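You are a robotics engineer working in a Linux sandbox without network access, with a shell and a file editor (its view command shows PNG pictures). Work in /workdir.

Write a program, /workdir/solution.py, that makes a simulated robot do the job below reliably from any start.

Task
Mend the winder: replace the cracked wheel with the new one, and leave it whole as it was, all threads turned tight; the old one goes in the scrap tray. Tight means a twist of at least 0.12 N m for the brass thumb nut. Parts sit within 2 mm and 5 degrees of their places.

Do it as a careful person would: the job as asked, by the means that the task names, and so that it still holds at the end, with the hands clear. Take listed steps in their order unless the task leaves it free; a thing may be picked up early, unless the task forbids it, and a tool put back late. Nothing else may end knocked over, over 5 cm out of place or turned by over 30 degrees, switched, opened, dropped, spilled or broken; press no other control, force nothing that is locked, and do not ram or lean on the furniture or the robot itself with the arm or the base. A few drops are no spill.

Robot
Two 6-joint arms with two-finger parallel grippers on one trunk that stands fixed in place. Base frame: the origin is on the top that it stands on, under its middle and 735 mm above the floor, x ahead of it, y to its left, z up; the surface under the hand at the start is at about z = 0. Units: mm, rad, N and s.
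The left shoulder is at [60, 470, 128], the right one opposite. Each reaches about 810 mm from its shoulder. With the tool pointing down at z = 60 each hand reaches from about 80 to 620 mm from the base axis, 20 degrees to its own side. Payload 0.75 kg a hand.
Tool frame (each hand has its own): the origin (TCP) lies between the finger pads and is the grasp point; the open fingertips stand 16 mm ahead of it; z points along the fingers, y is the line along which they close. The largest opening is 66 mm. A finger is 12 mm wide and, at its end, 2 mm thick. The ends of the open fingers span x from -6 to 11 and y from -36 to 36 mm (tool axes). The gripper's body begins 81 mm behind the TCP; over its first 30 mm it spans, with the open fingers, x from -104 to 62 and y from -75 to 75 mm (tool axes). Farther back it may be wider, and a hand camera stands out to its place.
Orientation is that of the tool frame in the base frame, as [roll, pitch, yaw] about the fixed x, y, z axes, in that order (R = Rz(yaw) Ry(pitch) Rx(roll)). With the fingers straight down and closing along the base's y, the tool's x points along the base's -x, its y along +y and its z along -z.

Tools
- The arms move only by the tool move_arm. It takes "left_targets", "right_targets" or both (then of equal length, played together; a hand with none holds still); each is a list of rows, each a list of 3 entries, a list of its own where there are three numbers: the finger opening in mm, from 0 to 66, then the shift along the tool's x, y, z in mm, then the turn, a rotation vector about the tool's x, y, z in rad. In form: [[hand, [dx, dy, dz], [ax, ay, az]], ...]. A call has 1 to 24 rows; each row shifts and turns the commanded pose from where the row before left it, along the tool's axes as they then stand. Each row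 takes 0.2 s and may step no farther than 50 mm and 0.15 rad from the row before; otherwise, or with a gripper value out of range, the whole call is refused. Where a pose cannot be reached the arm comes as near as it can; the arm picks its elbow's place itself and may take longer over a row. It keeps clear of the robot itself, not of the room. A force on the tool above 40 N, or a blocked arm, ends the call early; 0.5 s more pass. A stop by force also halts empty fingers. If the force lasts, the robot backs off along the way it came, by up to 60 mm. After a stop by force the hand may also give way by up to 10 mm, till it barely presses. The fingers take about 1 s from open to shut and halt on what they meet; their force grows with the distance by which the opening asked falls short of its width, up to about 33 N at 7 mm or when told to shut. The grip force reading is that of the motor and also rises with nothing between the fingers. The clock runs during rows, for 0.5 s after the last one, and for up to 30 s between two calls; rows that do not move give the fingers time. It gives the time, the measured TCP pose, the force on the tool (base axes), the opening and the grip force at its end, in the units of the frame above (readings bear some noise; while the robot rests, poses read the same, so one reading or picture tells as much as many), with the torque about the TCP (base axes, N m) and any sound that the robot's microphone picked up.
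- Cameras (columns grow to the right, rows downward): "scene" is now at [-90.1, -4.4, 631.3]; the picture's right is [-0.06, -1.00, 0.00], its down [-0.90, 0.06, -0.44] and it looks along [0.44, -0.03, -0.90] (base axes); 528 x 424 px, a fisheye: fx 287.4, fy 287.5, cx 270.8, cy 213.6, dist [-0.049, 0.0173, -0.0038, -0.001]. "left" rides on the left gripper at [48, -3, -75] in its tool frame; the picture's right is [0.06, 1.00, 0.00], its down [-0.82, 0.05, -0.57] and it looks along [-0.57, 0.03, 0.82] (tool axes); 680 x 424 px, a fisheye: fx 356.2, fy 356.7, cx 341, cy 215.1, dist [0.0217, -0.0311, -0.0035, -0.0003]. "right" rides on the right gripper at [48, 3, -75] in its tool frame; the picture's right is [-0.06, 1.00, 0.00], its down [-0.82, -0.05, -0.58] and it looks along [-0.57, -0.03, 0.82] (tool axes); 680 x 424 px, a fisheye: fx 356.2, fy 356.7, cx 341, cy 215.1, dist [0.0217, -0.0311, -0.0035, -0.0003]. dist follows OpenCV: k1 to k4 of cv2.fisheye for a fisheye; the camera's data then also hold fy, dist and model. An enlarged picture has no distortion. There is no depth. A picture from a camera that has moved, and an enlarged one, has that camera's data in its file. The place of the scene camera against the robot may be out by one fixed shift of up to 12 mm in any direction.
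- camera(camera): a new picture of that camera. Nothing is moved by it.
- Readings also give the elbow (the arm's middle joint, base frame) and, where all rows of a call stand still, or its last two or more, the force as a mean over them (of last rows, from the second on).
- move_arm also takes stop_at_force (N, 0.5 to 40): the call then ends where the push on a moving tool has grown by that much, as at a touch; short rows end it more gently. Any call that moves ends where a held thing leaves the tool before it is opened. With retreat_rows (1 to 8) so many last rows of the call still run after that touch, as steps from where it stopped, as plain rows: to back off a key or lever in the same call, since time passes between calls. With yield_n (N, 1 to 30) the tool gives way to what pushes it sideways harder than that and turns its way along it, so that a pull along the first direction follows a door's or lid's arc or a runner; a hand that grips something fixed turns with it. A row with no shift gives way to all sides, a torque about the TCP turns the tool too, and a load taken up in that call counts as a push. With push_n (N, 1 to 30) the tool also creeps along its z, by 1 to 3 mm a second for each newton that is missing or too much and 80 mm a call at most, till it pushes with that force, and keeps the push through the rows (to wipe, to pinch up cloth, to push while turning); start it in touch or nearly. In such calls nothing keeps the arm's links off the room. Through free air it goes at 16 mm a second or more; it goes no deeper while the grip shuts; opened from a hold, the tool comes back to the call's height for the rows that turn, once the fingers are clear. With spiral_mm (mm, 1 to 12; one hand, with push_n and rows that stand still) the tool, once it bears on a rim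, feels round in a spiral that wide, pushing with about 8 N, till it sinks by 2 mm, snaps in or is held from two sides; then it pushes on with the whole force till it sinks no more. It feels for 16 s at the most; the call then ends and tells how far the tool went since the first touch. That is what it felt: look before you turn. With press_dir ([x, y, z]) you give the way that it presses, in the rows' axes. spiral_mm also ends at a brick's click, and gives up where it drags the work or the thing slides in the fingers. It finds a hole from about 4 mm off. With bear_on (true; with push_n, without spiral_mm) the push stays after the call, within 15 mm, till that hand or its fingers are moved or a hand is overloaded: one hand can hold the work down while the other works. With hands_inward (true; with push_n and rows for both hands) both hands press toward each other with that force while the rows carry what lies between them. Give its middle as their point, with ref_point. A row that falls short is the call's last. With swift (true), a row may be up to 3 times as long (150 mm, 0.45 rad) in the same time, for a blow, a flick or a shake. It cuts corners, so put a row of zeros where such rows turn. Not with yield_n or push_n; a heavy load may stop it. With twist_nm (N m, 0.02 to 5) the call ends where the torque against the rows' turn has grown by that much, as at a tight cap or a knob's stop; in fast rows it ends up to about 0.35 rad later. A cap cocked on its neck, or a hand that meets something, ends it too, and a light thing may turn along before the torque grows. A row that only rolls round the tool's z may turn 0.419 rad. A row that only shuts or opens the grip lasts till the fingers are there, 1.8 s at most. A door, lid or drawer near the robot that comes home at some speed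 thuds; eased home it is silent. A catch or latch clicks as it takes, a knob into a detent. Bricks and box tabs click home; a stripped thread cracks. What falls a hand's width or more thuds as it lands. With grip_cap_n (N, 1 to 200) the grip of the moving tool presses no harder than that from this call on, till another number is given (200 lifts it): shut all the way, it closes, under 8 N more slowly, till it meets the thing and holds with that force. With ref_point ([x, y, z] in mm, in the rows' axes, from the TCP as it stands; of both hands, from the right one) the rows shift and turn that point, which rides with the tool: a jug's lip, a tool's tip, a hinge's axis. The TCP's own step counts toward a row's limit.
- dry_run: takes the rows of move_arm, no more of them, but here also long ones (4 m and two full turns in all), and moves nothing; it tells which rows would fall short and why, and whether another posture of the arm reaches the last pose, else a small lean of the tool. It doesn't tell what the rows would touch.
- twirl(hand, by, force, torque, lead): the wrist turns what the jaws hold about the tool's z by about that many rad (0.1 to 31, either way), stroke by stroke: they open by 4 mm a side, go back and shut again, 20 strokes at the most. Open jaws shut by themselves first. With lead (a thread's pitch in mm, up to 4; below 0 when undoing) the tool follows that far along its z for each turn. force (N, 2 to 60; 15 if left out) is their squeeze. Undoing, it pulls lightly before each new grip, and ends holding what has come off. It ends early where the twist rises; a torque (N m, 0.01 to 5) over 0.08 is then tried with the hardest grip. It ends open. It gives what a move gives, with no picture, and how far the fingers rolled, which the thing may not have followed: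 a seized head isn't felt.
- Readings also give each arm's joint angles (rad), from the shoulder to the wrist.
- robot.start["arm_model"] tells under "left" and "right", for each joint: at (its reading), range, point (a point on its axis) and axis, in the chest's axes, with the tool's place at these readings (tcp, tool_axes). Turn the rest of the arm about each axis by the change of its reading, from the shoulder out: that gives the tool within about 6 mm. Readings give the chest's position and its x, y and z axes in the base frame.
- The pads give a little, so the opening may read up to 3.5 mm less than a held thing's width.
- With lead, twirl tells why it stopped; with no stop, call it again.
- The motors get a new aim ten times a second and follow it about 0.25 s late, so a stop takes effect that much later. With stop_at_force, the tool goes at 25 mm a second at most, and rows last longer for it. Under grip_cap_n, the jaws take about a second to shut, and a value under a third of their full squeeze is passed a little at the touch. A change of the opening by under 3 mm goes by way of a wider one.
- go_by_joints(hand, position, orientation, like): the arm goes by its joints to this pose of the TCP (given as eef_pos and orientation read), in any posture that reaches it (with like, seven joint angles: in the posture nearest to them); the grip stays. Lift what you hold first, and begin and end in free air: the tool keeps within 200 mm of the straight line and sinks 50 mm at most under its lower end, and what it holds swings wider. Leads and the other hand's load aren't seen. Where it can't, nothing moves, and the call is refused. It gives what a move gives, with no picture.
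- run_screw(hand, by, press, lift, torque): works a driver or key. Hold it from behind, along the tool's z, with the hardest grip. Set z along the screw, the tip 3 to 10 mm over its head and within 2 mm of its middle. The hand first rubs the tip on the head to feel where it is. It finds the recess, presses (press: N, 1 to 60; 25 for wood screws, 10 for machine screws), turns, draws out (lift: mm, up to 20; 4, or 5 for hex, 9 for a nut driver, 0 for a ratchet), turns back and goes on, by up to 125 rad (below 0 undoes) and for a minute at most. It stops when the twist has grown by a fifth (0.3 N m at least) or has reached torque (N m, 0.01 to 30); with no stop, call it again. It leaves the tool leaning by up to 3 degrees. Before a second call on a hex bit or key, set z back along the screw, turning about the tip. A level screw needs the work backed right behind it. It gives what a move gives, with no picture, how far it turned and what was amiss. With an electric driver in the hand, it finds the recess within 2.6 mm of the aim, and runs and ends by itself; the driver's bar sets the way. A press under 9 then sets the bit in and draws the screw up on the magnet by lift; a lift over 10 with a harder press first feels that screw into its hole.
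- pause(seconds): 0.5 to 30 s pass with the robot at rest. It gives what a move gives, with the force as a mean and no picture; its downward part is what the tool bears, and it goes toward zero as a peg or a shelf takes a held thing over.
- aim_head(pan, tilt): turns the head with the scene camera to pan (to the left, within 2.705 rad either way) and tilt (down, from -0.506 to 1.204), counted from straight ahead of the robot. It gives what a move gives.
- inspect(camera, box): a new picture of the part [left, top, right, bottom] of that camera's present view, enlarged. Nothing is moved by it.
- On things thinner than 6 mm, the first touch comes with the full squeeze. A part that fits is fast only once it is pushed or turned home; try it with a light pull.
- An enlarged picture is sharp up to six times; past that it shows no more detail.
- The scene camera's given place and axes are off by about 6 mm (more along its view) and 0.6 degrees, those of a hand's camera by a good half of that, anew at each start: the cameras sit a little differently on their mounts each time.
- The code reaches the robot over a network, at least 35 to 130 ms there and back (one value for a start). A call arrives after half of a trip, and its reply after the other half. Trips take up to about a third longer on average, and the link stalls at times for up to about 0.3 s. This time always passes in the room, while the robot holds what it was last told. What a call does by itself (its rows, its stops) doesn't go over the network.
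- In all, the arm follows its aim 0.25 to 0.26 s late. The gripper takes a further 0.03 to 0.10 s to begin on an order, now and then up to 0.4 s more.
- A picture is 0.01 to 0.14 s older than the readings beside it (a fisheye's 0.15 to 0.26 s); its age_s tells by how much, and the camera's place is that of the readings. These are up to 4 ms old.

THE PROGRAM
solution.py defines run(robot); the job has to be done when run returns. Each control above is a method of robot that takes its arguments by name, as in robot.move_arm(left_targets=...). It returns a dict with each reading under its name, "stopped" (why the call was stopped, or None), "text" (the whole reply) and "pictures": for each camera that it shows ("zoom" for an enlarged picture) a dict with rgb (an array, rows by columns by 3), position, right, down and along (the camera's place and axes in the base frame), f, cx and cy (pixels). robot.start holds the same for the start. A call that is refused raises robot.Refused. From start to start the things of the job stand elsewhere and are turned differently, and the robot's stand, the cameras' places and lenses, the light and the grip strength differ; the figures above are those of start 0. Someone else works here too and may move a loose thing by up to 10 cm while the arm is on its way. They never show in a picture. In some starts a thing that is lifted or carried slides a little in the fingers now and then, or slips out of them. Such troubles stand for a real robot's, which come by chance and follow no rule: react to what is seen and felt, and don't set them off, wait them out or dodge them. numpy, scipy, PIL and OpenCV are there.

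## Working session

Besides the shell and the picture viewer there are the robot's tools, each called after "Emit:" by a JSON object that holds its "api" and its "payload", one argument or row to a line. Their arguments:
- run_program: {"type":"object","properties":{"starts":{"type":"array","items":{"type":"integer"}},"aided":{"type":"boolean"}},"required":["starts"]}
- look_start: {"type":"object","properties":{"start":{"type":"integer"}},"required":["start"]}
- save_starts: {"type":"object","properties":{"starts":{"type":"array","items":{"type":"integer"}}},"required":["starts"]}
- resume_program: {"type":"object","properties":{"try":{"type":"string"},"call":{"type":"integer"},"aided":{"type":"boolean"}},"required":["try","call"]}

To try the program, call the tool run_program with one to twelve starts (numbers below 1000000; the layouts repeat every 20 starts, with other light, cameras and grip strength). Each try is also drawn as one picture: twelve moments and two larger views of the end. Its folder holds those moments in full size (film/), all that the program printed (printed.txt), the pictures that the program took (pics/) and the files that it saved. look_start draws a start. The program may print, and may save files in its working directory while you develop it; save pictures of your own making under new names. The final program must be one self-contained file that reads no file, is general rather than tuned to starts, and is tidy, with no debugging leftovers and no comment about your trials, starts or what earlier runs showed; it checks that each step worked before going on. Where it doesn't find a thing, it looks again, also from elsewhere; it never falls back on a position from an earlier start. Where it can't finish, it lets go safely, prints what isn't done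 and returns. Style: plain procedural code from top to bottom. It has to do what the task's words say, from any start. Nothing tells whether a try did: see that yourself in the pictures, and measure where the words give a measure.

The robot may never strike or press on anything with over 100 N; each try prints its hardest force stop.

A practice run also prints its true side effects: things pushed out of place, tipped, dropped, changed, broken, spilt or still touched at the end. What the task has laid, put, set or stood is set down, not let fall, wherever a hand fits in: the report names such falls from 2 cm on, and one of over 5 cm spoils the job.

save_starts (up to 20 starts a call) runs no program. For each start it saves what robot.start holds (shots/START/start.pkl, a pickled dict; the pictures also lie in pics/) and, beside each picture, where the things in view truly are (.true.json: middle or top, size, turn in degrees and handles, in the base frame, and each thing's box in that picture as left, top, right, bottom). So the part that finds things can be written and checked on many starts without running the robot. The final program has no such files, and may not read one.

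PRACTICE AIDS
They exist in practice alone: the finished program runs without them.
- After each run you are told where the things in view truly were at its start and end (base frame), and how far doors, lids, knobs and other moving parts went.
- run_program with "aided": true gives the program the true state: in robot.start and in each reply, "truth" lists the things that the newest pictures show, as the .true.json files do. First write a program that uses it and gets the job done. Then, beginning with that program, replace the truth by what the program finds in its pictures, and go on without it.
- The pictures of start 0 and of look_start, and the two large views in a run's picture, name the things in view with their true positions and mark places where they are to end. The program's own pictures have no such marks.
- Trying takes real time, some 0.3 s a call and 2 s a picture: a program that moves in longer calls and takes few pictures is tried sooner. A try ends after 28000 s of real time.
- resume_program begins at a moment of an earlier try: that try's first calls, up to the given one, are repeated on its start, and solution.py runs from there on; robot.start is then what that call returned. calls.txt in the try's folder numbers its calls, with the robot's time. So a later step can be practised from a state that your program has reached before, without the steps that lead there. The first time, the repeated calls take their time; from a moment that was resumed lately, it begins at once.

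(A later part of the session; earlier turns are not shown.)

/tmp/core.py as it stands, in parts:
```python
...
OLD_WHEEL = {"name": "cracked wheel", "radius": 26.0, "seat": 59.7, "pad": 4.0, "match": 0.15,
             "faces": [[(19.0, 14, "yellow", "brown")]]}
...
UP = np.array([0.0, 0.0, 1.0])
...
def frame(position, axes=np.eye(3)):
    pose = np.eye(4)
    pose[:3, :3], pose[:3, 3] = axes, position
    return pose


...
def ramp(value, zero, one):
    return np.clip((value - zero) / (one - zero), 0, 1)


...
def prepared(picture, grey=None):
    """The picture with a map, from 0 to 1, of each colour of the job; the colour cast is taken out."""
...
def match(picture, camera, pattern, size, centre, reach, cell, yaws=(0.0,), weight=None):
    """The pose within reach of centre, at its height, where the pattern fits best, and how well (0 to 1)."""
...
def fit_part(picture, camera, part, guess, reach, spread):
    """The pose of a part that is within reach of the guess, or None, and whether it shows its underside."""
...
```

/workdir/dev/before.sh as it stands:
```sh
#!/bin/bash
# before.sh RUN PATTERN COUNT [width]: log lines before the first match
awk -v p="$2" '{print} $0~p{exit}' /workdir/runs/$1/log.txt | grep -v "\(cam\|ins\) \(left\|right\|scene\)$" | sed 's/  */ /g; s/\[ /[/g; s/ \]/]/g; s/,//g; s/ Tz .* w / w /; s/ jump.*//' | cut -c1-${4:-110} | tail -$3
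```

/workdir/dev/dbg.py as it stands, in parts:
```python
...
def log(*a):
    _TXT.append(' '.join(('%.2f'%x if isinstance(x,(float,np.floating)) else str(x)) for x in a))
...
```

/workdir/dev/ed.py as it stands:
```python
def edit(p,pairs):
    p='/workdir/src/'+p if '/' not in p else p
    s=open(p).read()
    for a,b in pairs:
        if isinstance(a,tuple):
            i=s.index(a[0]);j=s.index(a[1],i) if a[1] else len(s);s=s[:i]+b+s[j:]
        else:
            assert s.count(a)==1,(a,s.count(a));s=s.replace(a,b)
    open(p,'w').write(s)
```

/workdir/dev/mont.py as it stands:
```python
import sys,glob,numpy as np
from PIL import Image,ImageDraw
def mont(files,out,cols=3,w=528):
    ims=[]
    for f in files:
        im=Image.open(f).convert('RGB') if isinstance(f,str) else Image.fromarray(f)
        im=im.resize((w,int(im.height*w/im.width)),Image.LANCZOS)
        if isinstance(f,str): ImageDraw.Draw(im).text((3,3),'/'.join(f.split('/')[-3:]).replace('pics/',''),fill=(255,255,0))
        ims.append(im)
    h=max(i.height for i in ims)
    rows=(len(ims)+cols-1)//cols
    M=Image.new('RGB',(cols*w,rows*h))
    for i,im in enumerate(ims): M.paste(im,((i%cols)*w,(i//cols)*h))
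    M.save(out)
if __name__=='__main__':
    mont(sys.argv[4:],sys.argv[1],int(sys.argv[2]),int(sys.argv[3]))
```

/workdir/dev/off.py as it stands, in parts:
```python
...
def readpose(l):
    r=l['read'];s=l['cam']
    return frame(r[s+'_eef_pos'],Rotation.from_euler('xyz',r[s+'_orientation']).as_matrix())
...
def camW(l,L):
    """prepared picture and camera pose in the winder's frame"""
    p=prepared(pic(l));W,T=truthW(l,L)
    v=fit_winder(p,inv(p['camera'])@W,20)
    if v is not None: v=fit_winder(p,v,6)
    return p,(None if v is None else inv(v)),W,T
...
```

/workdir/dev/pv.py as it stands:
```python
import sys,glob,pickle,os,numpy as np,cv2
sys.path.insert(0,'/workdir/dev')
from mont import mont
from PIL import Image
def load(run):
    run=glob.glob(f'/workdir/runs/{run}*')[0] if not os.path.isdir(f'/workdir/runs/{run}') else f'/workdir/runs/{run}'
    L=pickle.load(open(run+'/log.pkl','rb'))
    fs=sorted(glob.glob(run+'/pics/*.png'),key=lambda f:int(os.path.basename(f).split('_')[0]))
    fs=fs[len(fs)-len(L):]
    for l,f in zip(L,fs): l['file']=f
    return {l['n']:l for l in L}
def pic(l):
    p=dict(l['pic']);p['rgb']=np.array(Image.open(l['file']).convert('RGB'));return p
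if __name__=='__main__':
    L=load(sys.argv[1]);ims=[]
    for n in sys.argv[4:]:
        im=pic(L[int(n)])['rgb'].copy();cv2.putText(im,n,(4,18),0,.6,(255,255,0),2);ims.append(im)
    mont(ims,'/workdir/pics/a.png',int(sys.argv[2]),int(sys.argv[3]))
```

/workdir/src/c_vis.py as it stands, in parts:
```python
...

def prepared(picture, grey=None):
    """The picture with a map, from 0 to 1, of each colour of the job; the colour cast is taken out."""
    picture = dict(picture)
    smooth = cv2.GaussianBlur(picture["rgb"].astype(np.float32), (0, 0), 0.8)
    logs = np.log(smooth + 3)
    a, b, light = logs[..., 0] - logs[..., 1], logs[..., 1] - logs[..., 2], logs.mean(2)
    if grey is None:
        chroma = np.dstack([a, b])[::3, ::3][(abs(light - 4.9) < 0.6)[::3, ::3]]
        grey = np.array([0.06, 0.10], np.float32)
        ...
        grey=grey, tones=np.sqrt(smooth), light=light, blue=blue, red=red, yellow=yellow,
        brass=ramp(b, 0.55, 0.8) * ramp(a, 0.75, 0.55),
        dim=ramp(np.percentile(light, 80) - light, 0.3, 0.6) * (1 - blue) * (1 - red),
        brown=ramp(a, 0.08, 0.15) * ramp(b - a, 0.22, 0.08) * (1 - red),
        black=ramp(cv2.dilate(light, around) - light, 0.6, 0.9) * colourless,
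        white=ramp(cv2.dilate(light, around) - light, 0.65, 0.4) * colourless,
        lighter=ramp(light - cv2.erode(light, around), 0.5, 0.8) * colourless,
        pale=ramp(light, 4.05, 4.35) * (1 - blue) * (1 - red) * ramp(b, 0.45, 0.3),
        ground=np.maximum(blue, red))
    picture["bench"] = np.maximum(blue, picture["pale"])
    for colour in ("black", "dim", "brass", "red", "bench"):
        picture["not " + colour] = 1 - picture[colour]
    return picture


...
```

View /workdir/runs/015_start8/film.png

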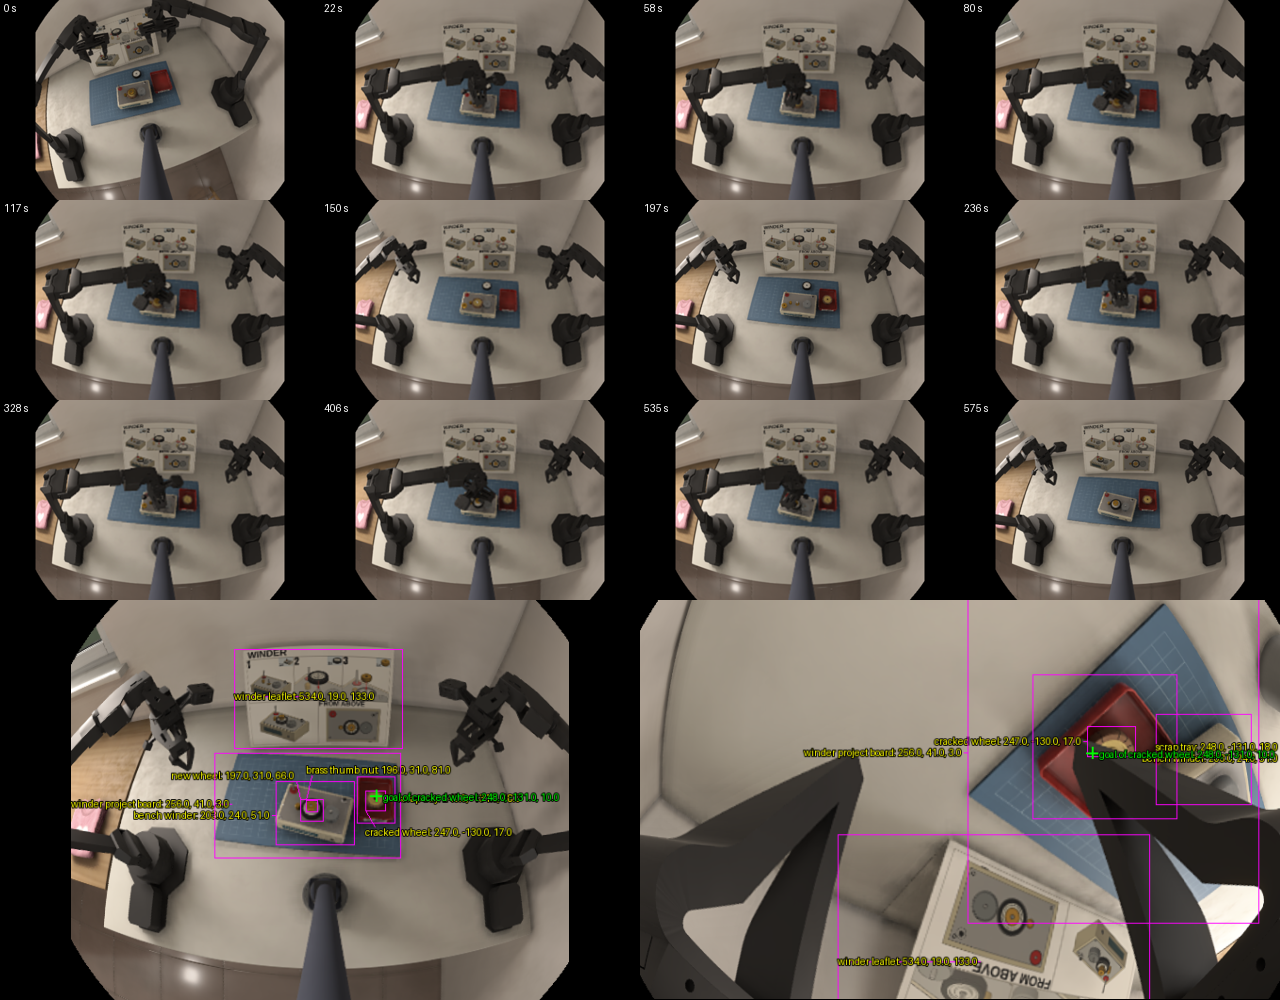

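```bash
cd /workdir && cat > /tmp/t15.py <<'E'
import pickle,glob,sys,json,numpy as np
np.set_printoptions(precision=2,suppress=True,linewidth=200)
for s in range(20):
    d=pickle.load(open(f'shots/{s}/start.pkl','rb'))
    T={}
    for f in glob.glob(f'shots/{s}/pics/*.true.json'):
        t=json.load(open(f))
        for x in (t if isinstance(t,list) else t['things']): T[x['name']]=x
    print(s,np.round(d['left_eef_pos']),np.array(d['left_joint angles'][:2]),np.round(d['right_eef_pos']),np.array(d['right_joint angles'][:2]),[(k.split()[-1],np.round(v['centre']).astype(int).tolist(),round(v['yaw'])) for k,v in T.items() if k.split()[-1] in('leaflet','board')],[(k,np.round(v['centre']).astype(int).tolist()) for k,v in T.items() if 'centre' in v and k.split()[0] not in('winder','bench','new','brass','cracked','scrap')])
print(T['winder leaflet'],T['winder project board'])
E
python /tmp/t15.py
```

```text
0 [344. 238. 238.] [0.69 0.04] [344. -73. 235.] [0.95 0.53] [('leaflet', [528, 82, 133], -87), ('board', [251, 50, 3], -91)] []
1 [312. 168. 289.] [0.88 0.16] [ 330. -121.  236.] [0.91 0.31] [('leaflet', [486, -12, 133], -89), ('board', [224, -6, 3], -91)] []
2 [333. 118. 236.] [0.91 0.33] [ 327. -131.  236.] [0.9  0.27] [('board', [255, -23, 3], -97), ('leaflet', [543, -78, 133], -90)] []
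3 [321. 150. 278.] [0.89 0.23] [ 334. -109.  236.] [0.92 0.36] [('leaflet', [474, -80, 133], -86), ('board', [205, 3, 3], -90)] []
4 [313. 163. 236.] [0.88 0.15] [ 336. -103.  236.] [0.93 0.38] [('board', [299, -7, 3], -91), ('leaflet', [559, 7, 133], -89)] []
5 [277.  83. 276.] [1.06 0.36] [ 305. -178.  237.] [0.87 0.09] [('board', [297, -7, 3], -92), ('leaflet', [584, 9, 133], -87)] []
6 [319. 151. 236.] [0.89 0.19] [ 311. -165.  237.] [0.88 0.14] [('board', [247, -43, 3], -84), ('leaflet', [534, -98, 133], -88)] []
7 [304. 180. 260.] [0.87 0.09] [286. -25. 235.] [1.1 0.6] [('board', [257, 78, 3], -84), ('leaflet', [539, 65, 133], -89)] []
8 [332. 118. 236.] [0.91 0.33] [ 313. -162.  237.] [0.88 0.15] [('board', [256, 41, 3], -95), ('leaflet', [534, 19, 133], -90)] []
9 [307. 176. 270.] [0.87 0.11] [278. -71. 260.] [1.07 0.39] [('board', [255, 49, 3], -87), ('leaflet', [538, 26, 133], -91)] []
10 [345.  74. 235.] [0.95 0.53] [ 307. -176.  281.] [0.87 0.12] [('board', [316, -61, 3], -88), ('leaflet', [594, -95, 133], -90)] []
11 [286. 208. 275.] [ 0.86 -0.02] [342. -84. 235.] [0.94 0.47] [('board', [308, 67, 3], -89), ('leaflet', [589, 82, 133], -93)] []
12 [346.  70. 235.] [0.95 0.55] [ 316. -274.  272.] [ 0.65 -0.1 ] [('leaflet', [529, -83, 133], -87), ('board', [253, -82, 3], -87)] []
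13 [310. 170. 237.] [0.88 0.12] [346. -67. 235.] [0.95 0.56] [('leaflet', [511, -39, 133], -91), ('board', [236, 40, 3], -92)] []
14 [328. 131. 236.] [0.9  0.27] [ 262. -122.  289.] [1.04 0.2 ] [('board', [278, -75, 3], -89), ('leaflet', [562, -111, 133], -93)] []
15 [278. 220. 316.] [ 0.85 -0.04] [286. -24. 235.] [1.1  0.61] [('board', [255, 68, 3], -92), ('leaflet', [530, 64, 133], -89)] []
16 [317. 157. 268.] [0.88 0.19] [346. -66. 235.] [0.95 0.57] [('board', [312, 29, 3], -95), ('leaflet', [597, -4, 133], -90)] []
17 [322. 146. 237.] [0.89 0.22] [277. -79. 262.] [1.06 0.36] [('board', [254, -5, 3], -92), ('leaflet', [529, -137, 133], -90)] []
18 [346.  67. 235.] [0.95 0.57] [ 391. -293.  237.] [0.49 0.07] [('leaflet', [530, -64, 133], -93), ('board', [252, -31, 3], -88)] []
19 [324. 141. 236.] [0.9  0.24] [ 309. -171.  278.] [0.87 0.13] [('leaflet', [520, 46, 133], -90), ('board', [234, -37, 3], -93)] []
{'name': 'winder leaflet', 'centre': [520.0, 46.0, 133.0], 'size': [420.0, 193.0, 265.0], 'yaw': -90.0, 'tilt': 0, 'foot_top_z': [0.0, 265.0], 'box': [7, 151, 514, 499]} {'name': 'winder project board', 'centre': [234.0, -37.0, 3.0], 'size': [480.0, 280.0, 6.0], 'yaw': -93.0, 'tilt': 0, 'foot_top_z': [0.0, 6.0], 'box': [-48, -169, 507, 165]}
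```

```bash
cd /workdir && dev/before.sh 017_start11 "SETBACK" 24 130; python dev/pv.py 017_start11 2 640 186 194
```

```text
 #105 119.00 13r g40 [0. 0. 0.] L [267.2 76.2 97.3] F [-1.4 0.7 -0.5] w 40.40 0.00 
 #106 cam left brass(268 76 86 96 0)
 loc 184 0.1/2 tcp [2.3 -0.3 97.6] tilt [0.5 0.3] yaw 84
see thu [0.88 0.99 0.44] [0.05 -0.04 79.63] [-0.16 -0.02]
 #108 120.30 1r g40 [1.3 -3.3 -1.3] L [267.6 77.6 97.5] F [-0.1 0.7 -1.3] w 40.40 0.00 
 loc 195 0.1/2 tcp [0.7 -0.5 97.7] tilt [0.1 0.3] yaw 82
see thu [0.88 1. 0.44] [0.35 -0.27 79.53] [-0.07 0.04]
 #111 121.90 1r g16 [0. 0. 0.] L [268.0 78.3 97.6] F [1.4 -1.0 -0.4] w 25.10 25.60 
 #112 125.10 13r g16 [0. 0. 0.] L [267.7 78.3 98.1] F [-1.3 2.8 0.8] w 25.10 25.50 
 #113 126.80 5r g16 [1.3 0.9 -9.2] L [267.6 78.6 100.5] F [0.6 -1.3 -4.4] w 25.10 26.40 
 #114 cam left brass(268 77 89 22 0)
 loc 142 0.2/2 tcp [-0.4 -0.2 101.1] tilt [-0.5 -0.1] yaw 8
held [0.84 0.99 0.43] [-0.06 0.29 18.06] [-0.32 0.28] at [-0.62 -0.58 83.]
 #116 128.60 4r g16 [0.2 0.3 -8.5] L [266.9 79.4 108.3] F [-0.9 0.2 -3.4] w 25.10 26.40 
 #117 cam left brass(267 78 97 22 1)
 loc 151 0.2/2 tcp [-1.2 -1.1 108.9] tilt [-0.7 -0.3] yaw 9
held [0.89 0.99 0.43] [-0.05 0.26 18.07] [-0.28 0.35] at [-1.44 -1.45 90.86]
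 #119 129.90 1r g16 [0. 0.2 -5.1] L [266.8 79.6 114.0] F [0.5 0.3 -4.0] w 25.10 25.90 
 #120 133.70 16r g16 [-28.4 37.4 0.9] L [266.6 127.2 117.7] F [2.9 -6.1 0.0] w 25.10 26.00 
 #121 134.80 3r g32 [2.3 8. 0.3] L [266.6 134.7 118.2] F [3.2 -6.7 -0.4] w 31.90 0.00 
 #122 136.20 4r g32 [0. 0. 0.] L [267.0 135.4 118.1] F [3.2 -4.9 0.6] w 31.90 0.10 
 #123 cam scene brass(267 126 62 -67 0)
DROPPED thumb nut
SETBACK test dropTraceback (most recent call last):
  File "/workdir/dev/pv.py", line 17, in <module>
    im=pic(L[int(n)])['rgb'].copy();cv2.putText(im,n,(4,18),0,.6,(255,255,0),2);ims.append(im)
           ~^^^^^^^^
KeyError: 186
```

```bash
cd /workdir && dev/before.sh 017_start11 "SETBACK.*not seen" 26 130; python dev/pv.py 017_start11 2 640 192 194
```

```text
 #177 194.40 5r g66 [-0.4 -5.4 35.8] R [263.7 78.3 125.0] F [-1.6 -3.0 0.6] w 66.00 0.10 
 loc 259 0.2/2 tcp [5.3 -1.4 127.5] tilt [-8.7 0.1] yaw -2
see cra [0.89 1.] [0.21 -0.05 60.05] [0.16 0.15]
 #179 196.30 6r g66 [0.3 1. 29.6] R [266.6 83.7 95.7] F [0.2 0.8 2.6] w 66.00 0.00 
 loc 228 0.1/2 tcp [-1.2 -0.2 98.5] tilt [-9.1 0.1] yaw -2
see cra [0.73 0.77] [0.29 -0.05 59.89] [0.38 0.6]
 #181 198.50 7r g66 [2.6 0.8 20.1] R [269.8 82.3 75.1] F [-1.2 -1.9 1.6] w 66.00 0.10 
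 #182 199.50 2r g66 [-3.2 5.2 -2.5] R [266.1 84.3 73.7] F [-1.9 -5.9 -0.5] w 66.00 0.10 
 loc 166 0.1/2 tcp [-1. 0.3 75.5] tilt [-8.3 0.4] yaw -3
see cra [0.54 0.6] [-0.02 -0. 59.69] [-0.01 -0.03]
 #184 200.60 1r g66 [-1.9 -1. -3.6] R [265.4 85.8 75.2] F [-1.0 -4.4 -1.3] w 66.00 0.00 
 #185 201.40 1r g66 [0.1 -1.5 -0.] R [266.7 87.3 74.8] F [2.4 6.3 1.2] w 66.00 0.00 
 #186 202.30 1r g66 [2.1 0.1 -0.] R [266.1 84.8 73.5] F [1.5 1.0 -0.1] w 66.00 0.00 
 #187 203.30 1r g66 [-1.1 0.1 0.] R [267.0 85.5 74.1] F [1.0 1.2 0.7] w 66.00 0.20 
 #188 204.10 1r g66 [0.2 1.4 0.] R [265.6 85.1 75.1] F [-1.7 -4.8 -0.6] w 66.00 0.10 
 #189 204.90 1r g66 [-1. -1.1 -0.] R [267.1 87.2 74.5] F [2.2 7.4 0.4] w 66.00 0.10 
 #190 205.70 1r g66 [2.1 0.9 -0.] R [265.3 84.2 73.6] F [-1.4 -3.6 -1.2] w 66.00 0.10 
 #191 206.50 1r g66 [-2. -1. 0.] R [266.1 85.6 73.9] F [-0.5 -0.7 -0.1] w 66.00 0.00 
 #192 207.70 1r g42 [0. 0. 0.] R [267.3 86.6 74.1] F [2.8 4.4 1.5] w 50.90 26.90 
 #193 209.90 8r g42 [-4. -0.5 -15.5] R [267.5 86.3 82.4] F [-1.0 -3.6 -3.0] w 50.90 26.50 
 #194 cam right cracked(268 76 74 -107 0)
 loc 62 0.8/12 tcp [-4. -0.1 84.2] tilt [-8.8 0.2] yaw -2
held [0.51 0.58]
 loc 61 0.8/12 tcp [-3.9 -0.2 84.4] tilt [-8.8 0.3] yaw -2
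held [0.51 0.57]
SETBACK the cracked wheel is not seen in the fingersTraceback (most recent call last):
  File "/workdir/dev/pv.py", line 17, in <module>
    im=pic(L[int(n)])['rgb'].copy();cv2.putText(im,n,(4,18),0,.6,(255,255,0),2);ims.append(im)
           ~^^^^^^^^
KeyError: 192
```

```bash
cd /workdir && cat > /tmp/t16.py <<'E'
import sys;sys.path.insert(0,'dev')
from off import *
L=load('017_start11');ims=[]
for n in (183,194):
    p=prepared(pic(L[n]));print(p['grey'])
    ims+=[p['rgb'],np.uint8(255*np.dstack([p['brown'],p['yellow'],p['blue']]))]
mont(ims,'/workdir/pics/a.png',2,640)
E
python /tmp/t16.py
```

```text
[0.03 0.05]
[0.03 0.05]
```

View /workdir/pics/a.png

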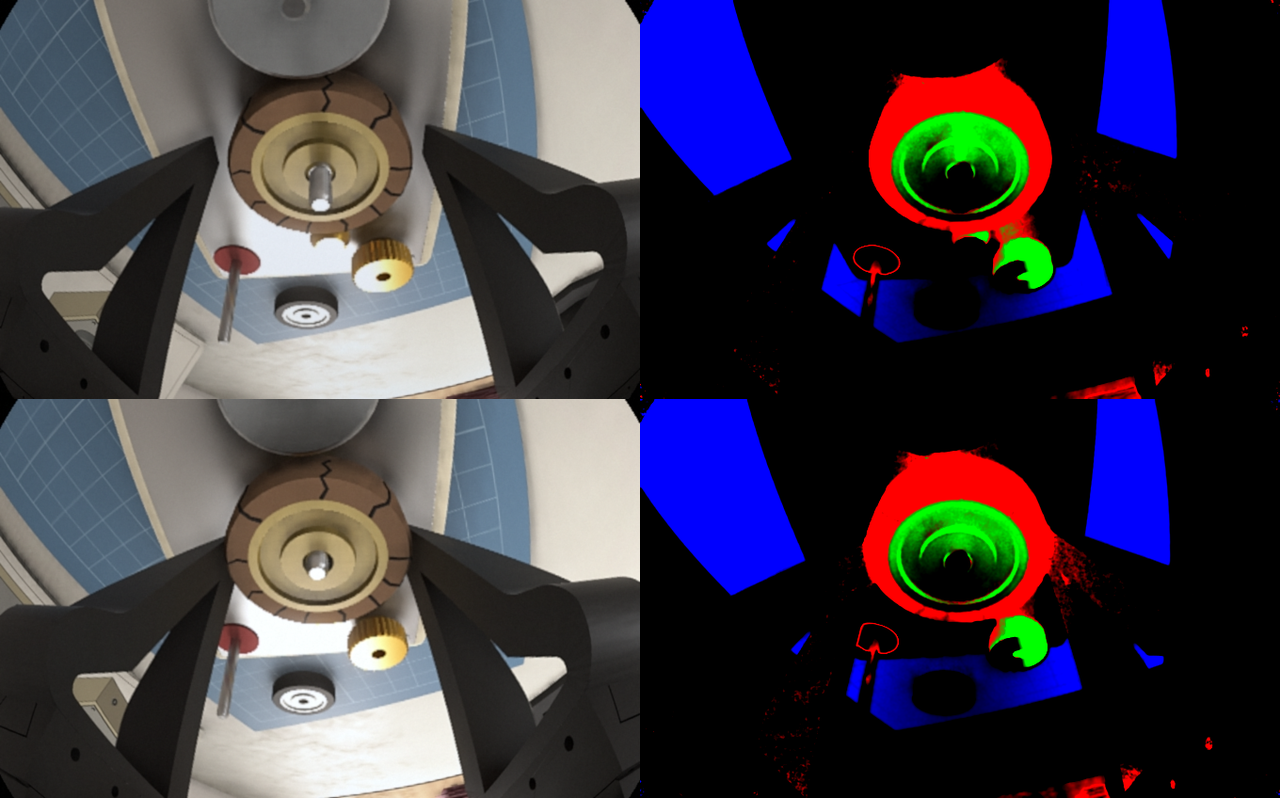

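```bash
cd /workdir && nproc && cat > /tmp/t17.py <<'E'
import sys;sys.path.insert(0,'dev')
from off import *
from multiprocessing import Pool
def one(r):
    L=load(r);out=[]
    for n,l in L.items():
        if l['cam']=='scene' or l['zoom']: continue
        t={x['name']:x for x in l['truth']}.get('cracked wheel')
        if not t or t['tilt']>5: continue
        c=np.array(t['centre'])
        if norm(c-l['pic']['position'])>170 or norm((c-readpose(l)[:3,3])[:2])>25: continue
        p=prepared(pic(l));p['not brown']=1-p['brown']
        res=[]
        for faces in ([[(19.0,14,'yellow','brown')]],[[(19.0,14,'not brown','brown')]]):
            OLD_WHEEL['faces']=faces
            pose,_=fit_part(p,p['camera'],OLD_WHEEL,frame(c-UP*7),30,[15]*3+[.15,.15,1e-3]);res+=[p['part fit'][1]]
        out.append((n,p['part fit'][0],*res))
    return r,np.array(out)
with Pool(4) as P:
    for r,o in P.imap(one,[os.path.basename(x) for x in sorted(glob.glob('runs/01[4-7]*'))]):
        if len(o): print(r,len(o),o.min(0)[1:],np.median(o,0)[1:],o[o[:,3].argmin(),0])
E
time python /tmp/t17.py
```

```text
2
014_start10 23 [0.53 0.51 0.52] [0.7 0.7 0.7] 209.0
014_start16 19 [0.54 0.48 0.47] [0.69 0.69 0.69] 152.0
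014_start19 18 [0.48 0.48 0.48] [0.68 0.69 0.69] 134.0
014_start2 18 [0.53 0.5  0.52] [0.7 0.7 0.7] 143.0
014_start7 22 [0.49 0.49 0.5 ] [0.69 0.7  0.7 ] 145.0
014_start8 19 [0.55 0.5  0.49] [0.71 0.69 0.69] 130.0
015_start16 29 [0.52 0.5  0.5 ] [0.76 0.7  0.7 ] 114.0
015_start19 27 [0.57 0.5  0.49] [0.63 0.69 0.69] 126.0
015_start2 27 [0.54 0.52 0.52] [0.72 0.7  0.7 ] 138.0
015_start8 26 [0.53 0.51 0.5 ] [0.72 0.69 0.69] 117.0
016_start16 19 [0.54 0.5  0.5 ] [0.68 0.68 0.68] 220.0
016_start5 19 [0.48 0.52 0.57] [0.68 0.7  0.7 ] 209.0
017_start11 31 [0.35 0.54 0.55] [0.7  0.66 0.73] 114.0
017_start12 40 [0.53 0.5  0.52] [0.88 0.78 0.79] 113.0
017_start13 29 [0.53 0.5  0.52] [0.78 0.7  0.7 ] 126.0
017_start18 39 [0.29 0.35 0.39] [0.69 0.69 0.69] 218.0
017_start3 24 [0.49 0.53 0.54] [0.71 0.7  0.7 ] 115.0
017_start4 24 [0.53 0.53 0.51] [0.71 0.7  0.7 ] 144.0
017_start6 29 [0.43 0.51 0.52] [0.73 0.72 0.72] 149.0
017_start9 24 [0.52 0.53 0.51] [0.72 0.7  0.7 ] 124.0
real	0m27.829s
user	0m52.733s
sys	0m1.414s
```

```bash
cd /workdir && cat > /tmp/t18.py <<'E'
import re,glob,numpy as np
for r in sorted(glob.glob('runs/01[4-7]*')):
    n=None;out=[]
    for line in open(r+'/log.txt'):
        m=re.match(r'\s+#(\d+) cam',line)
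        if m: n=int(m[1])
        m=re.match(r'\s+(loc|LOC FAIL) (\d+) ([\d.]+)/(\d+) tcp \[(.*?)\]',line)
        if m:
            t=np.array(m[5].split(),float)
            if np.hypot(*t[:2])<25: out.append((int(m[2]),float(m[3]),int(m[4]),n,m[1]=='loc'))
    o=np.array(out)
    print(r[5:],len(o),'fails',int((o[:,4]==0).sum()),'min n',o[o[:,0].argmin(),:4],'max pos',o[o[:,1].argmax(),:4],'max ang',o[o[:,2].argmax(),:4])
E
python /tmp/t18.py
```

```text
014_start10 25 fails 0 min n [1.55e+02 1.00e-01 2.00e+00 2.09e+02] max pos [2.4e+02 2.0e-01 2.0e+00 2.8e+01] max ang [2.43e+02 2.00e-01 3.00e+00 4.10e+01]
014_start16 20 fails 0 min n [1.36e+02 1.00e-01 2.00e+00 1.52e+02] max pos [2.89e+02 2.00e-01 2.00e+00 2.80e+01] max ang [2.37e+02 1.00e-01 3.00e+00 3.60e+01]
014_start19 21 fails 0 min n [1.57e+02 1.00e-01 2.00e+00 1.34e+02] max pos [2.55e+02 2.00e-01 2.00e+00 2.80e+01] max ang [2.46e+02 2.00e-01 3.00e+00 3.90e+01]
014_start2 20 fails 0 min n [1.47e+02 1.00e-01 2.00e+00 1.43e+02] max pos [3.08e+02 2.00e-01 2.00e+00 2.60e+01] max ang [2.51e+02 1.00e-01 3.00e+00 3.40e+01]
014_start7 23 fails 0 min n [1.50e+02 1.00e-01 2.00e+00 1.45e+02] max pos [2.7e+02 2.0e-01 2.0e+00 2.8e+01] max ang [2.7e+02 2.0e-01 2.0e+00 2.8e+01]
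014_start8 20 fails 0 min n [1.5e+02 1.0e-01 2.0e+00 1.3e+02] max pos [2.92e+02 2.00e-01 2.00e+00 2.50e+01] max ang [2.92e+02 2.00e-01 2.00e+00 2.50e+01]
015_start16 29 fails 8 min n [  5.    1.6  26.  173. ] max pos [ 16.    2.9  22.  156. ] max ang [  5.    1.6  26.  173. ]
015_start19 57 fails 0 min n [ 74.    0.7   6.  229. ] max pos [ 79.    0.7   8.  205. ] max ang [ 79.    0.7   8.  205. ]
015_start2 58 fails 0 min n [ 70.    0.6   8.  178. ] max pos [ 70.    0.6   8.  178. ] max ang [ 70.    0.6   8.  178. ]
015_start8 63 fails 0 min n [ 73.    0.6   7.  158. ] max pos [ 73.    0.6   7.  158. ] max ang [ 73.    0.6   7.  158. ]
016_start16 21 fails 0 min n [1.33e+02 1.00e-01 2.00e+00 2.20e+02] max pos [2.84e+02 2.00e-01 2.00e+00 1.40e+01] max ang [2.84e+02 2.00e-01 2.00e+00 1.40e+01]
016_start5 21 fails 0 min n [1.70e+02 2.00e-01 2.00e+00 2.09e+02] max pos [2.76e+02 2.00e-01 2.00e+00 1.40e+01] max ang [2.58e+02 2.00e-01 3.00e+00 1.01e+02]
017_start11 57 fails 0 min n [ 61.    0.8  12.  195. ] max pos [ 62.    0.8  12.  194. ] max ang [ 62.    0.8  12.  194. ]
017_start12 52 fails 0 min n [ 72.    0.6   8.  205. ] max pos [ 72.    0.6   8.  205. ] max ang [ 98.    0.6  11.  377. ]
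017_start13 48 fails 0 min n [ 62.    0.7   7.  228. ] max pos [ 62.    0.7   7.  228. ] max ang [9.80e+01 4.00e-01 1.10e+01 4.92e+02]
017_start18 61 fails 8 min n [ 62.    0.8  17.  483. ] max pos [ 62.    0.9  20.  483. ] max ang [ 62.    0.9  20.  483. ]
017_start3 27 fails 0 min n [ 89.    0.6   6.  186. ] max pos [ 89.    0.6   6.  186. ] max ang [ 89.    0.6   6.  186. ]
017_start4 40 fails 2 min n [ 13.    5.7  63.  434. ] max pos [ 13.    5.7  63.  434. ] max ang [ 13.    5.7  63.  434. ]
017_start6 36 fails 0 min n [ 78.    0.5   7.  221. ] max pos [ 78.    0.5   7.  221. ] max ang [ 78.    0.5   7.  221. ]
017_start9 53 fails 14 min n [ 58.    1.8  22.  918. ] max pos [ 58.    2.7  34.  918. ] max ang [ 58.    2.7  34.  918. ]
```

```bash
cd /workdir && python - <<'E'
import sys;sys.path.insert(0,'dev')
from ed import edit
edit('c_vis.py',[('ground=np.maximum(blue, red))','ground=np.maximum(ramp(-a - b, *GROUND), red))'),('def prepared','GROUND=[0.15,0.32]\ndef prepared')])
E
cat > /tmp/t19.py <<'E'
import sys,re;sys.path.insert(0,'dev')
from off import *
from multiprocessing import Pool
def one(r):
    L=load(r);ns=[]
    for line in open('runs/'+r+'/log.txt'):
        m=re.match(r'\s+#(\d+) cam',line)
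        if m: n=int(m[1])
        m=re.match(r'\s+(loc) (\d+) ([\d.]+)/(\d+) tcp \[(.*?)\]',line)
        if m and int(m[2])<110: ns.append(n)
    out=[]
    for n in ns:
        res=[]
        for g in ([.15,.32],[.08,.2],[.04,.12]):
            core.GROUND[:]=g
            p,c,W,T=camW(L[n],L);res+=[p['fit'][0],1e3*p['fit'][1][3:5].max()]
        out.append(res)
    return r,np.array(out)
with Pool(2) as P:
    for r,o in P.imap(one,[os.path.basename(x) for x in sorted(glob.glob('runs/01[4-7]*'))]):
        if len(o): print(r,len(o),o.mean(0).round(),o.min(0)[::2])
E
time python /tmp/t19.py
```

```text
014_start10 5 [51. 40. 51. 38. 43. 46.] [33. 33. 31.]
014_start19 1 [70.  9. 71.  9. 71.  9.] [70. 71. 71.]
015_start19 11 [78.  7. 78.  7. 78.  7.] [55. 57. 58.]
015_start2 11 [91.  7. 92.  7. 93.  7.] [60. 60. 61.]
015_start8 17 [85.  7. 87.  7. 87.  7.] [56. 57. 58.]
017_start11 25 [87.  9. 90.  7. 91.  7.] [48. 71. 71.]
017_start12 22 [93.  8. 94.  8. 94.  8.] [72. 73. 73.]
017_start13 18 [89.  8. 90.  8. 91.  8.] [56. 57. 63.]
017_start18 16 [80. 10. 80. 10. 81. 10.] [66. 65. 68.]
017_start3 4 [84. 11. 84. 11. 84. 34.] [80. 81. 79.]
017_start4 1 [100.   5. 100.   5. 100.   5.] [100. 100. 100.]
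017_start6 13 [95.  7. 96.  7. 96.  7.] [78. 80. 81.]
017_start9 13 [89.  6. 90.  6. 91.  6.] [51. 49. 48.]
real	0m26.866s
user	0m48.999s
sys	0m1.478s
```

```bash
cd /workdir && python dev/drops.py 017 | cut -c1-150 | grep -v "^ *SETB\|etback" | head -60; grep -l "has left the fingers\|held thing" runs/01[1-6]*/log.txt
```

```text
017_start3 [nut] 
   #124 thu [-46, -19, 62] t0: [old] 
   #192 cra [46, -22, 77] t43: cracked not expected;x6 [new] 
   #266 new [-62, 19, 77] t44: winder and scrap tray were not bot;x6 [nut] winder and scrap tray were not bot;x7
017_start4 [nut] 
   #153 thu [87, -60, 19] t90: nut not expected;x6 [old] 
   #315 cra [115, -82, 28] t138: cracked not expected;x6 [new] 
   #406 new [-10, 18, 77] t45: winder not was; 
   #469 new [-10, 20, 81] t90: new not expected;x4 [nut] nut not expected;x7
017_start6 [nut] 
   #123 thu [-15, -5, 80] t3: 
   #156 thu [-42, -74, 13] t0: [old] 
   #227 cra [193, -108, 17] t180: [new] 
   #255 new [-20, 21, 72] t25: fingers no room round new wheel;x6 [nut] 
   #327 thu [-31, -18, 66] t35: fingers met something; stopped in row 2 (left hand): forc; nut does not come up;x2 
   #494 thu [-27, -25, 62] t0:
017_start9 [nut] 
   #133 thu [-39, -22, 62] t180: TURN 
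   #174 thu [-89, -59, 13] t0: [old] 
   #246 cra [18, 19, 78] t50: cracked not expected;x6 [new] 
   #391 new [41, 104, 13] t180: TURN new does not come up; TURN new does not come up; TURN 
   #501 new [36, 102, 13] t180: TURN new does not go down spindle; winder not was;x2 [nut] 
   #721 thu [-66, -70, 13] t0: 
   #754 thu [-62, -67, 13] t0: winder not was;x5
017_start11 [nut] 
   #123 thu [-47, -16, 62] t0: [old] cracked not seen in fingers; 
   #235 cra [41, 27, 74] t33: cracked not expected;x5 [new] 
   #332 new [-43, 12, 74] t33: new does not come up; 
   #395 new [-33, 15, 74] t33: new does not go down spindle; new not expected; [nut] nut not expected;x7
017_start12 [nut] 
   #141 thu [-49, -13, 62] t0: [old] cracked does not come up; 
   #236 cra [1, 1, 66] t0: 
   #264 cra [24, 19, 74] t31: [new] 
   #325 new [-44, -32, 73] t30: 
   #350 new [-35, -28, 72] t26: [nut] 
   #435 thu [-52, -19, 62] t0: 
   #464 thu [-63, -35, 62] t180: TURN
017_start13 [nut] 
   #135 thu [-46, -45, 62] t172: [old] 
   #208 cra [0, -1, 66] t0: 
   #234 cra [73, 14, 73] t33: cracked not expected; stopped in row 20 (right hand): ar; fingers met something; cracked not expected;x2 [new] 
   #342 new [-146, 38, 13] t0: 
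   #369 new [-118, 24, 13] t180: TURN new does not go down spindle; [nut] TURN 
   #585 thu [-126, -29, 13] t180: TURN 
   #627 thu [-126, -30, 13] t180: TURN
017_start18 [nut] 
   #131 thu [-19, -5, 80] t2: nut does not come up; 
   #194 thu [-18, -5, 79] t3: [old] 
   #264 cra [7, -15, 81] t90: cracked not expected;x6 [new] 
   #405 new [-65, 9, 70] t20: 
   #433 new [-66, 11, 69] t19: fingers met something; winder not was;x4 
   #567 new [28, -8, 78] t137: [nut] 
   #598 thu [-60, -21, 62] t0: stopped in row 12 (right hand): fo;
runs/012_start16/log.txt
runs/014_start16/log.txt
runs/014_start2/log.txt
runs/015_start2/log.txt
```

```bash
cd /workdir && for r in 012_start16 014_start16 014_start2 015_start2; do echo == $r; dev/before.sh $r "has left the fingers|held thing" 5 170; done
```

```text
== 012_start16
 #73 94.80 1r g40 [0.1 -1.6 -0.] L [369.3 63.1 101.2] F [3.7 -6.4 0.3] w 39.90 0.00 
 #74 95.60 1r g40 [-1.1 -1.7 -0.] L [369.0 64.7 101.1] F [3.4 -5.8 0.3] w 39.90 0.00 
 loc 92 [0.3 0.2 0.1] tcp [-0.3 0.2 96.7] tilt [-0.3 0.4] yaw 73
 NUT 0.88 [-0.17 0.04 73.98]
 #76 97.60 1r g17 [0. 0. 0.] L [372.0 64.8 101.5] F [0.9 -1.2 -0.2] w 16.40 0.60 stopped in row 1 (left hand): the held thing left the tool; the commanded pose is now the
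== 014_start16
 #154 159.80 2r g16 [-0.2 -0.1 -6.4] L [361.0 70.3 103.9] F [-0.9 1.0 -4.5] w 24.80 26.40 
 #155 161.50 5r g16 [0.2 -0.4 -10.5] L [362.3 68.1 114.8] F [4.3 -6.1 -1.5] w 24.80 27.00 
 #156 163.30 6r g16 [-1.9 0.8 -15.] L [360.1 71.3 127.0] F [-0.2 -0.6 -3.7] w 24.80 26.90 
 #157 164.10 1r g16 [-0.1 -0. -5.3] L [359.6 71.4 130.7] F [0.2 -0.4 -3.5] w 24.80 26.50 
 #158 168.50 24r g16 [-10.1 41. 0.2] L [351.0 104.5 140.8] F [-0.5 1.6 -0.5] w 16.40 0.10 stopped in row 19 (left hand): the held thing left the tool; the commanded pose 
== 014_start2
 #256 251.00 1r g16 [0. 0. 0.] L [214.5 49.0 73.5] F [0.1 -2.4 5.7] w 24.80 29.50 
 #257 252.90 7r g16 [-3.9 -0.2 -18.9] L [214.0 52.2 77.4] F [-0.3 0.5 -3.2] w 26.10 0.00 
 #258 254.50 5r g16 [-3.7 -0.4 -10.8] L [214.6 49.0 88.6] F [0.5 0.6 -4.1] w 24.80 29.50 
 #259 256.30 6r g16 [-0.8 0.6 -15.8] L [214.4 48.7 103.8] F [0.3 -0.6 -4.2] w 24.80 28.90 
 #260 258.20 5r g16 [-1.8 0.7 -29.9] L [215.3 48.4 134.3] F [-0.1 0.1 -0.2] w 15.80 0.10 stopped in row 5 (left hand): the held thing left the tool; the commanded pose is
== 015_start2
 #212 cam left new(194 182 20 -35 1)
held [0.88 1.] [3.89 0.07 19.01] [-0.32 -0.01] at [-153.2 -99.57 13.31]
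 #213 224.90 5r g42 [-2.8 -0.1 -12.3] L [192.3 167.3 45.9] F [-0.5 -0.9 -4.4] w 50.20 28.00 
 #214 228.10 13r g42 [-3.6 2.8 -70.1] L [193.4 166.8 114.6] F [0.1 -0.5 -3.5] w 50.00 27.20 
 #215 231.00 17r g42 [-178.7 -12.2 16.] L [202.2 50.7 112.9] F [2.1 -6.1 -0.2] w 41.90 0.10 stopped in row 12 (left hand): the held thing left the tool; the commanded pos
```

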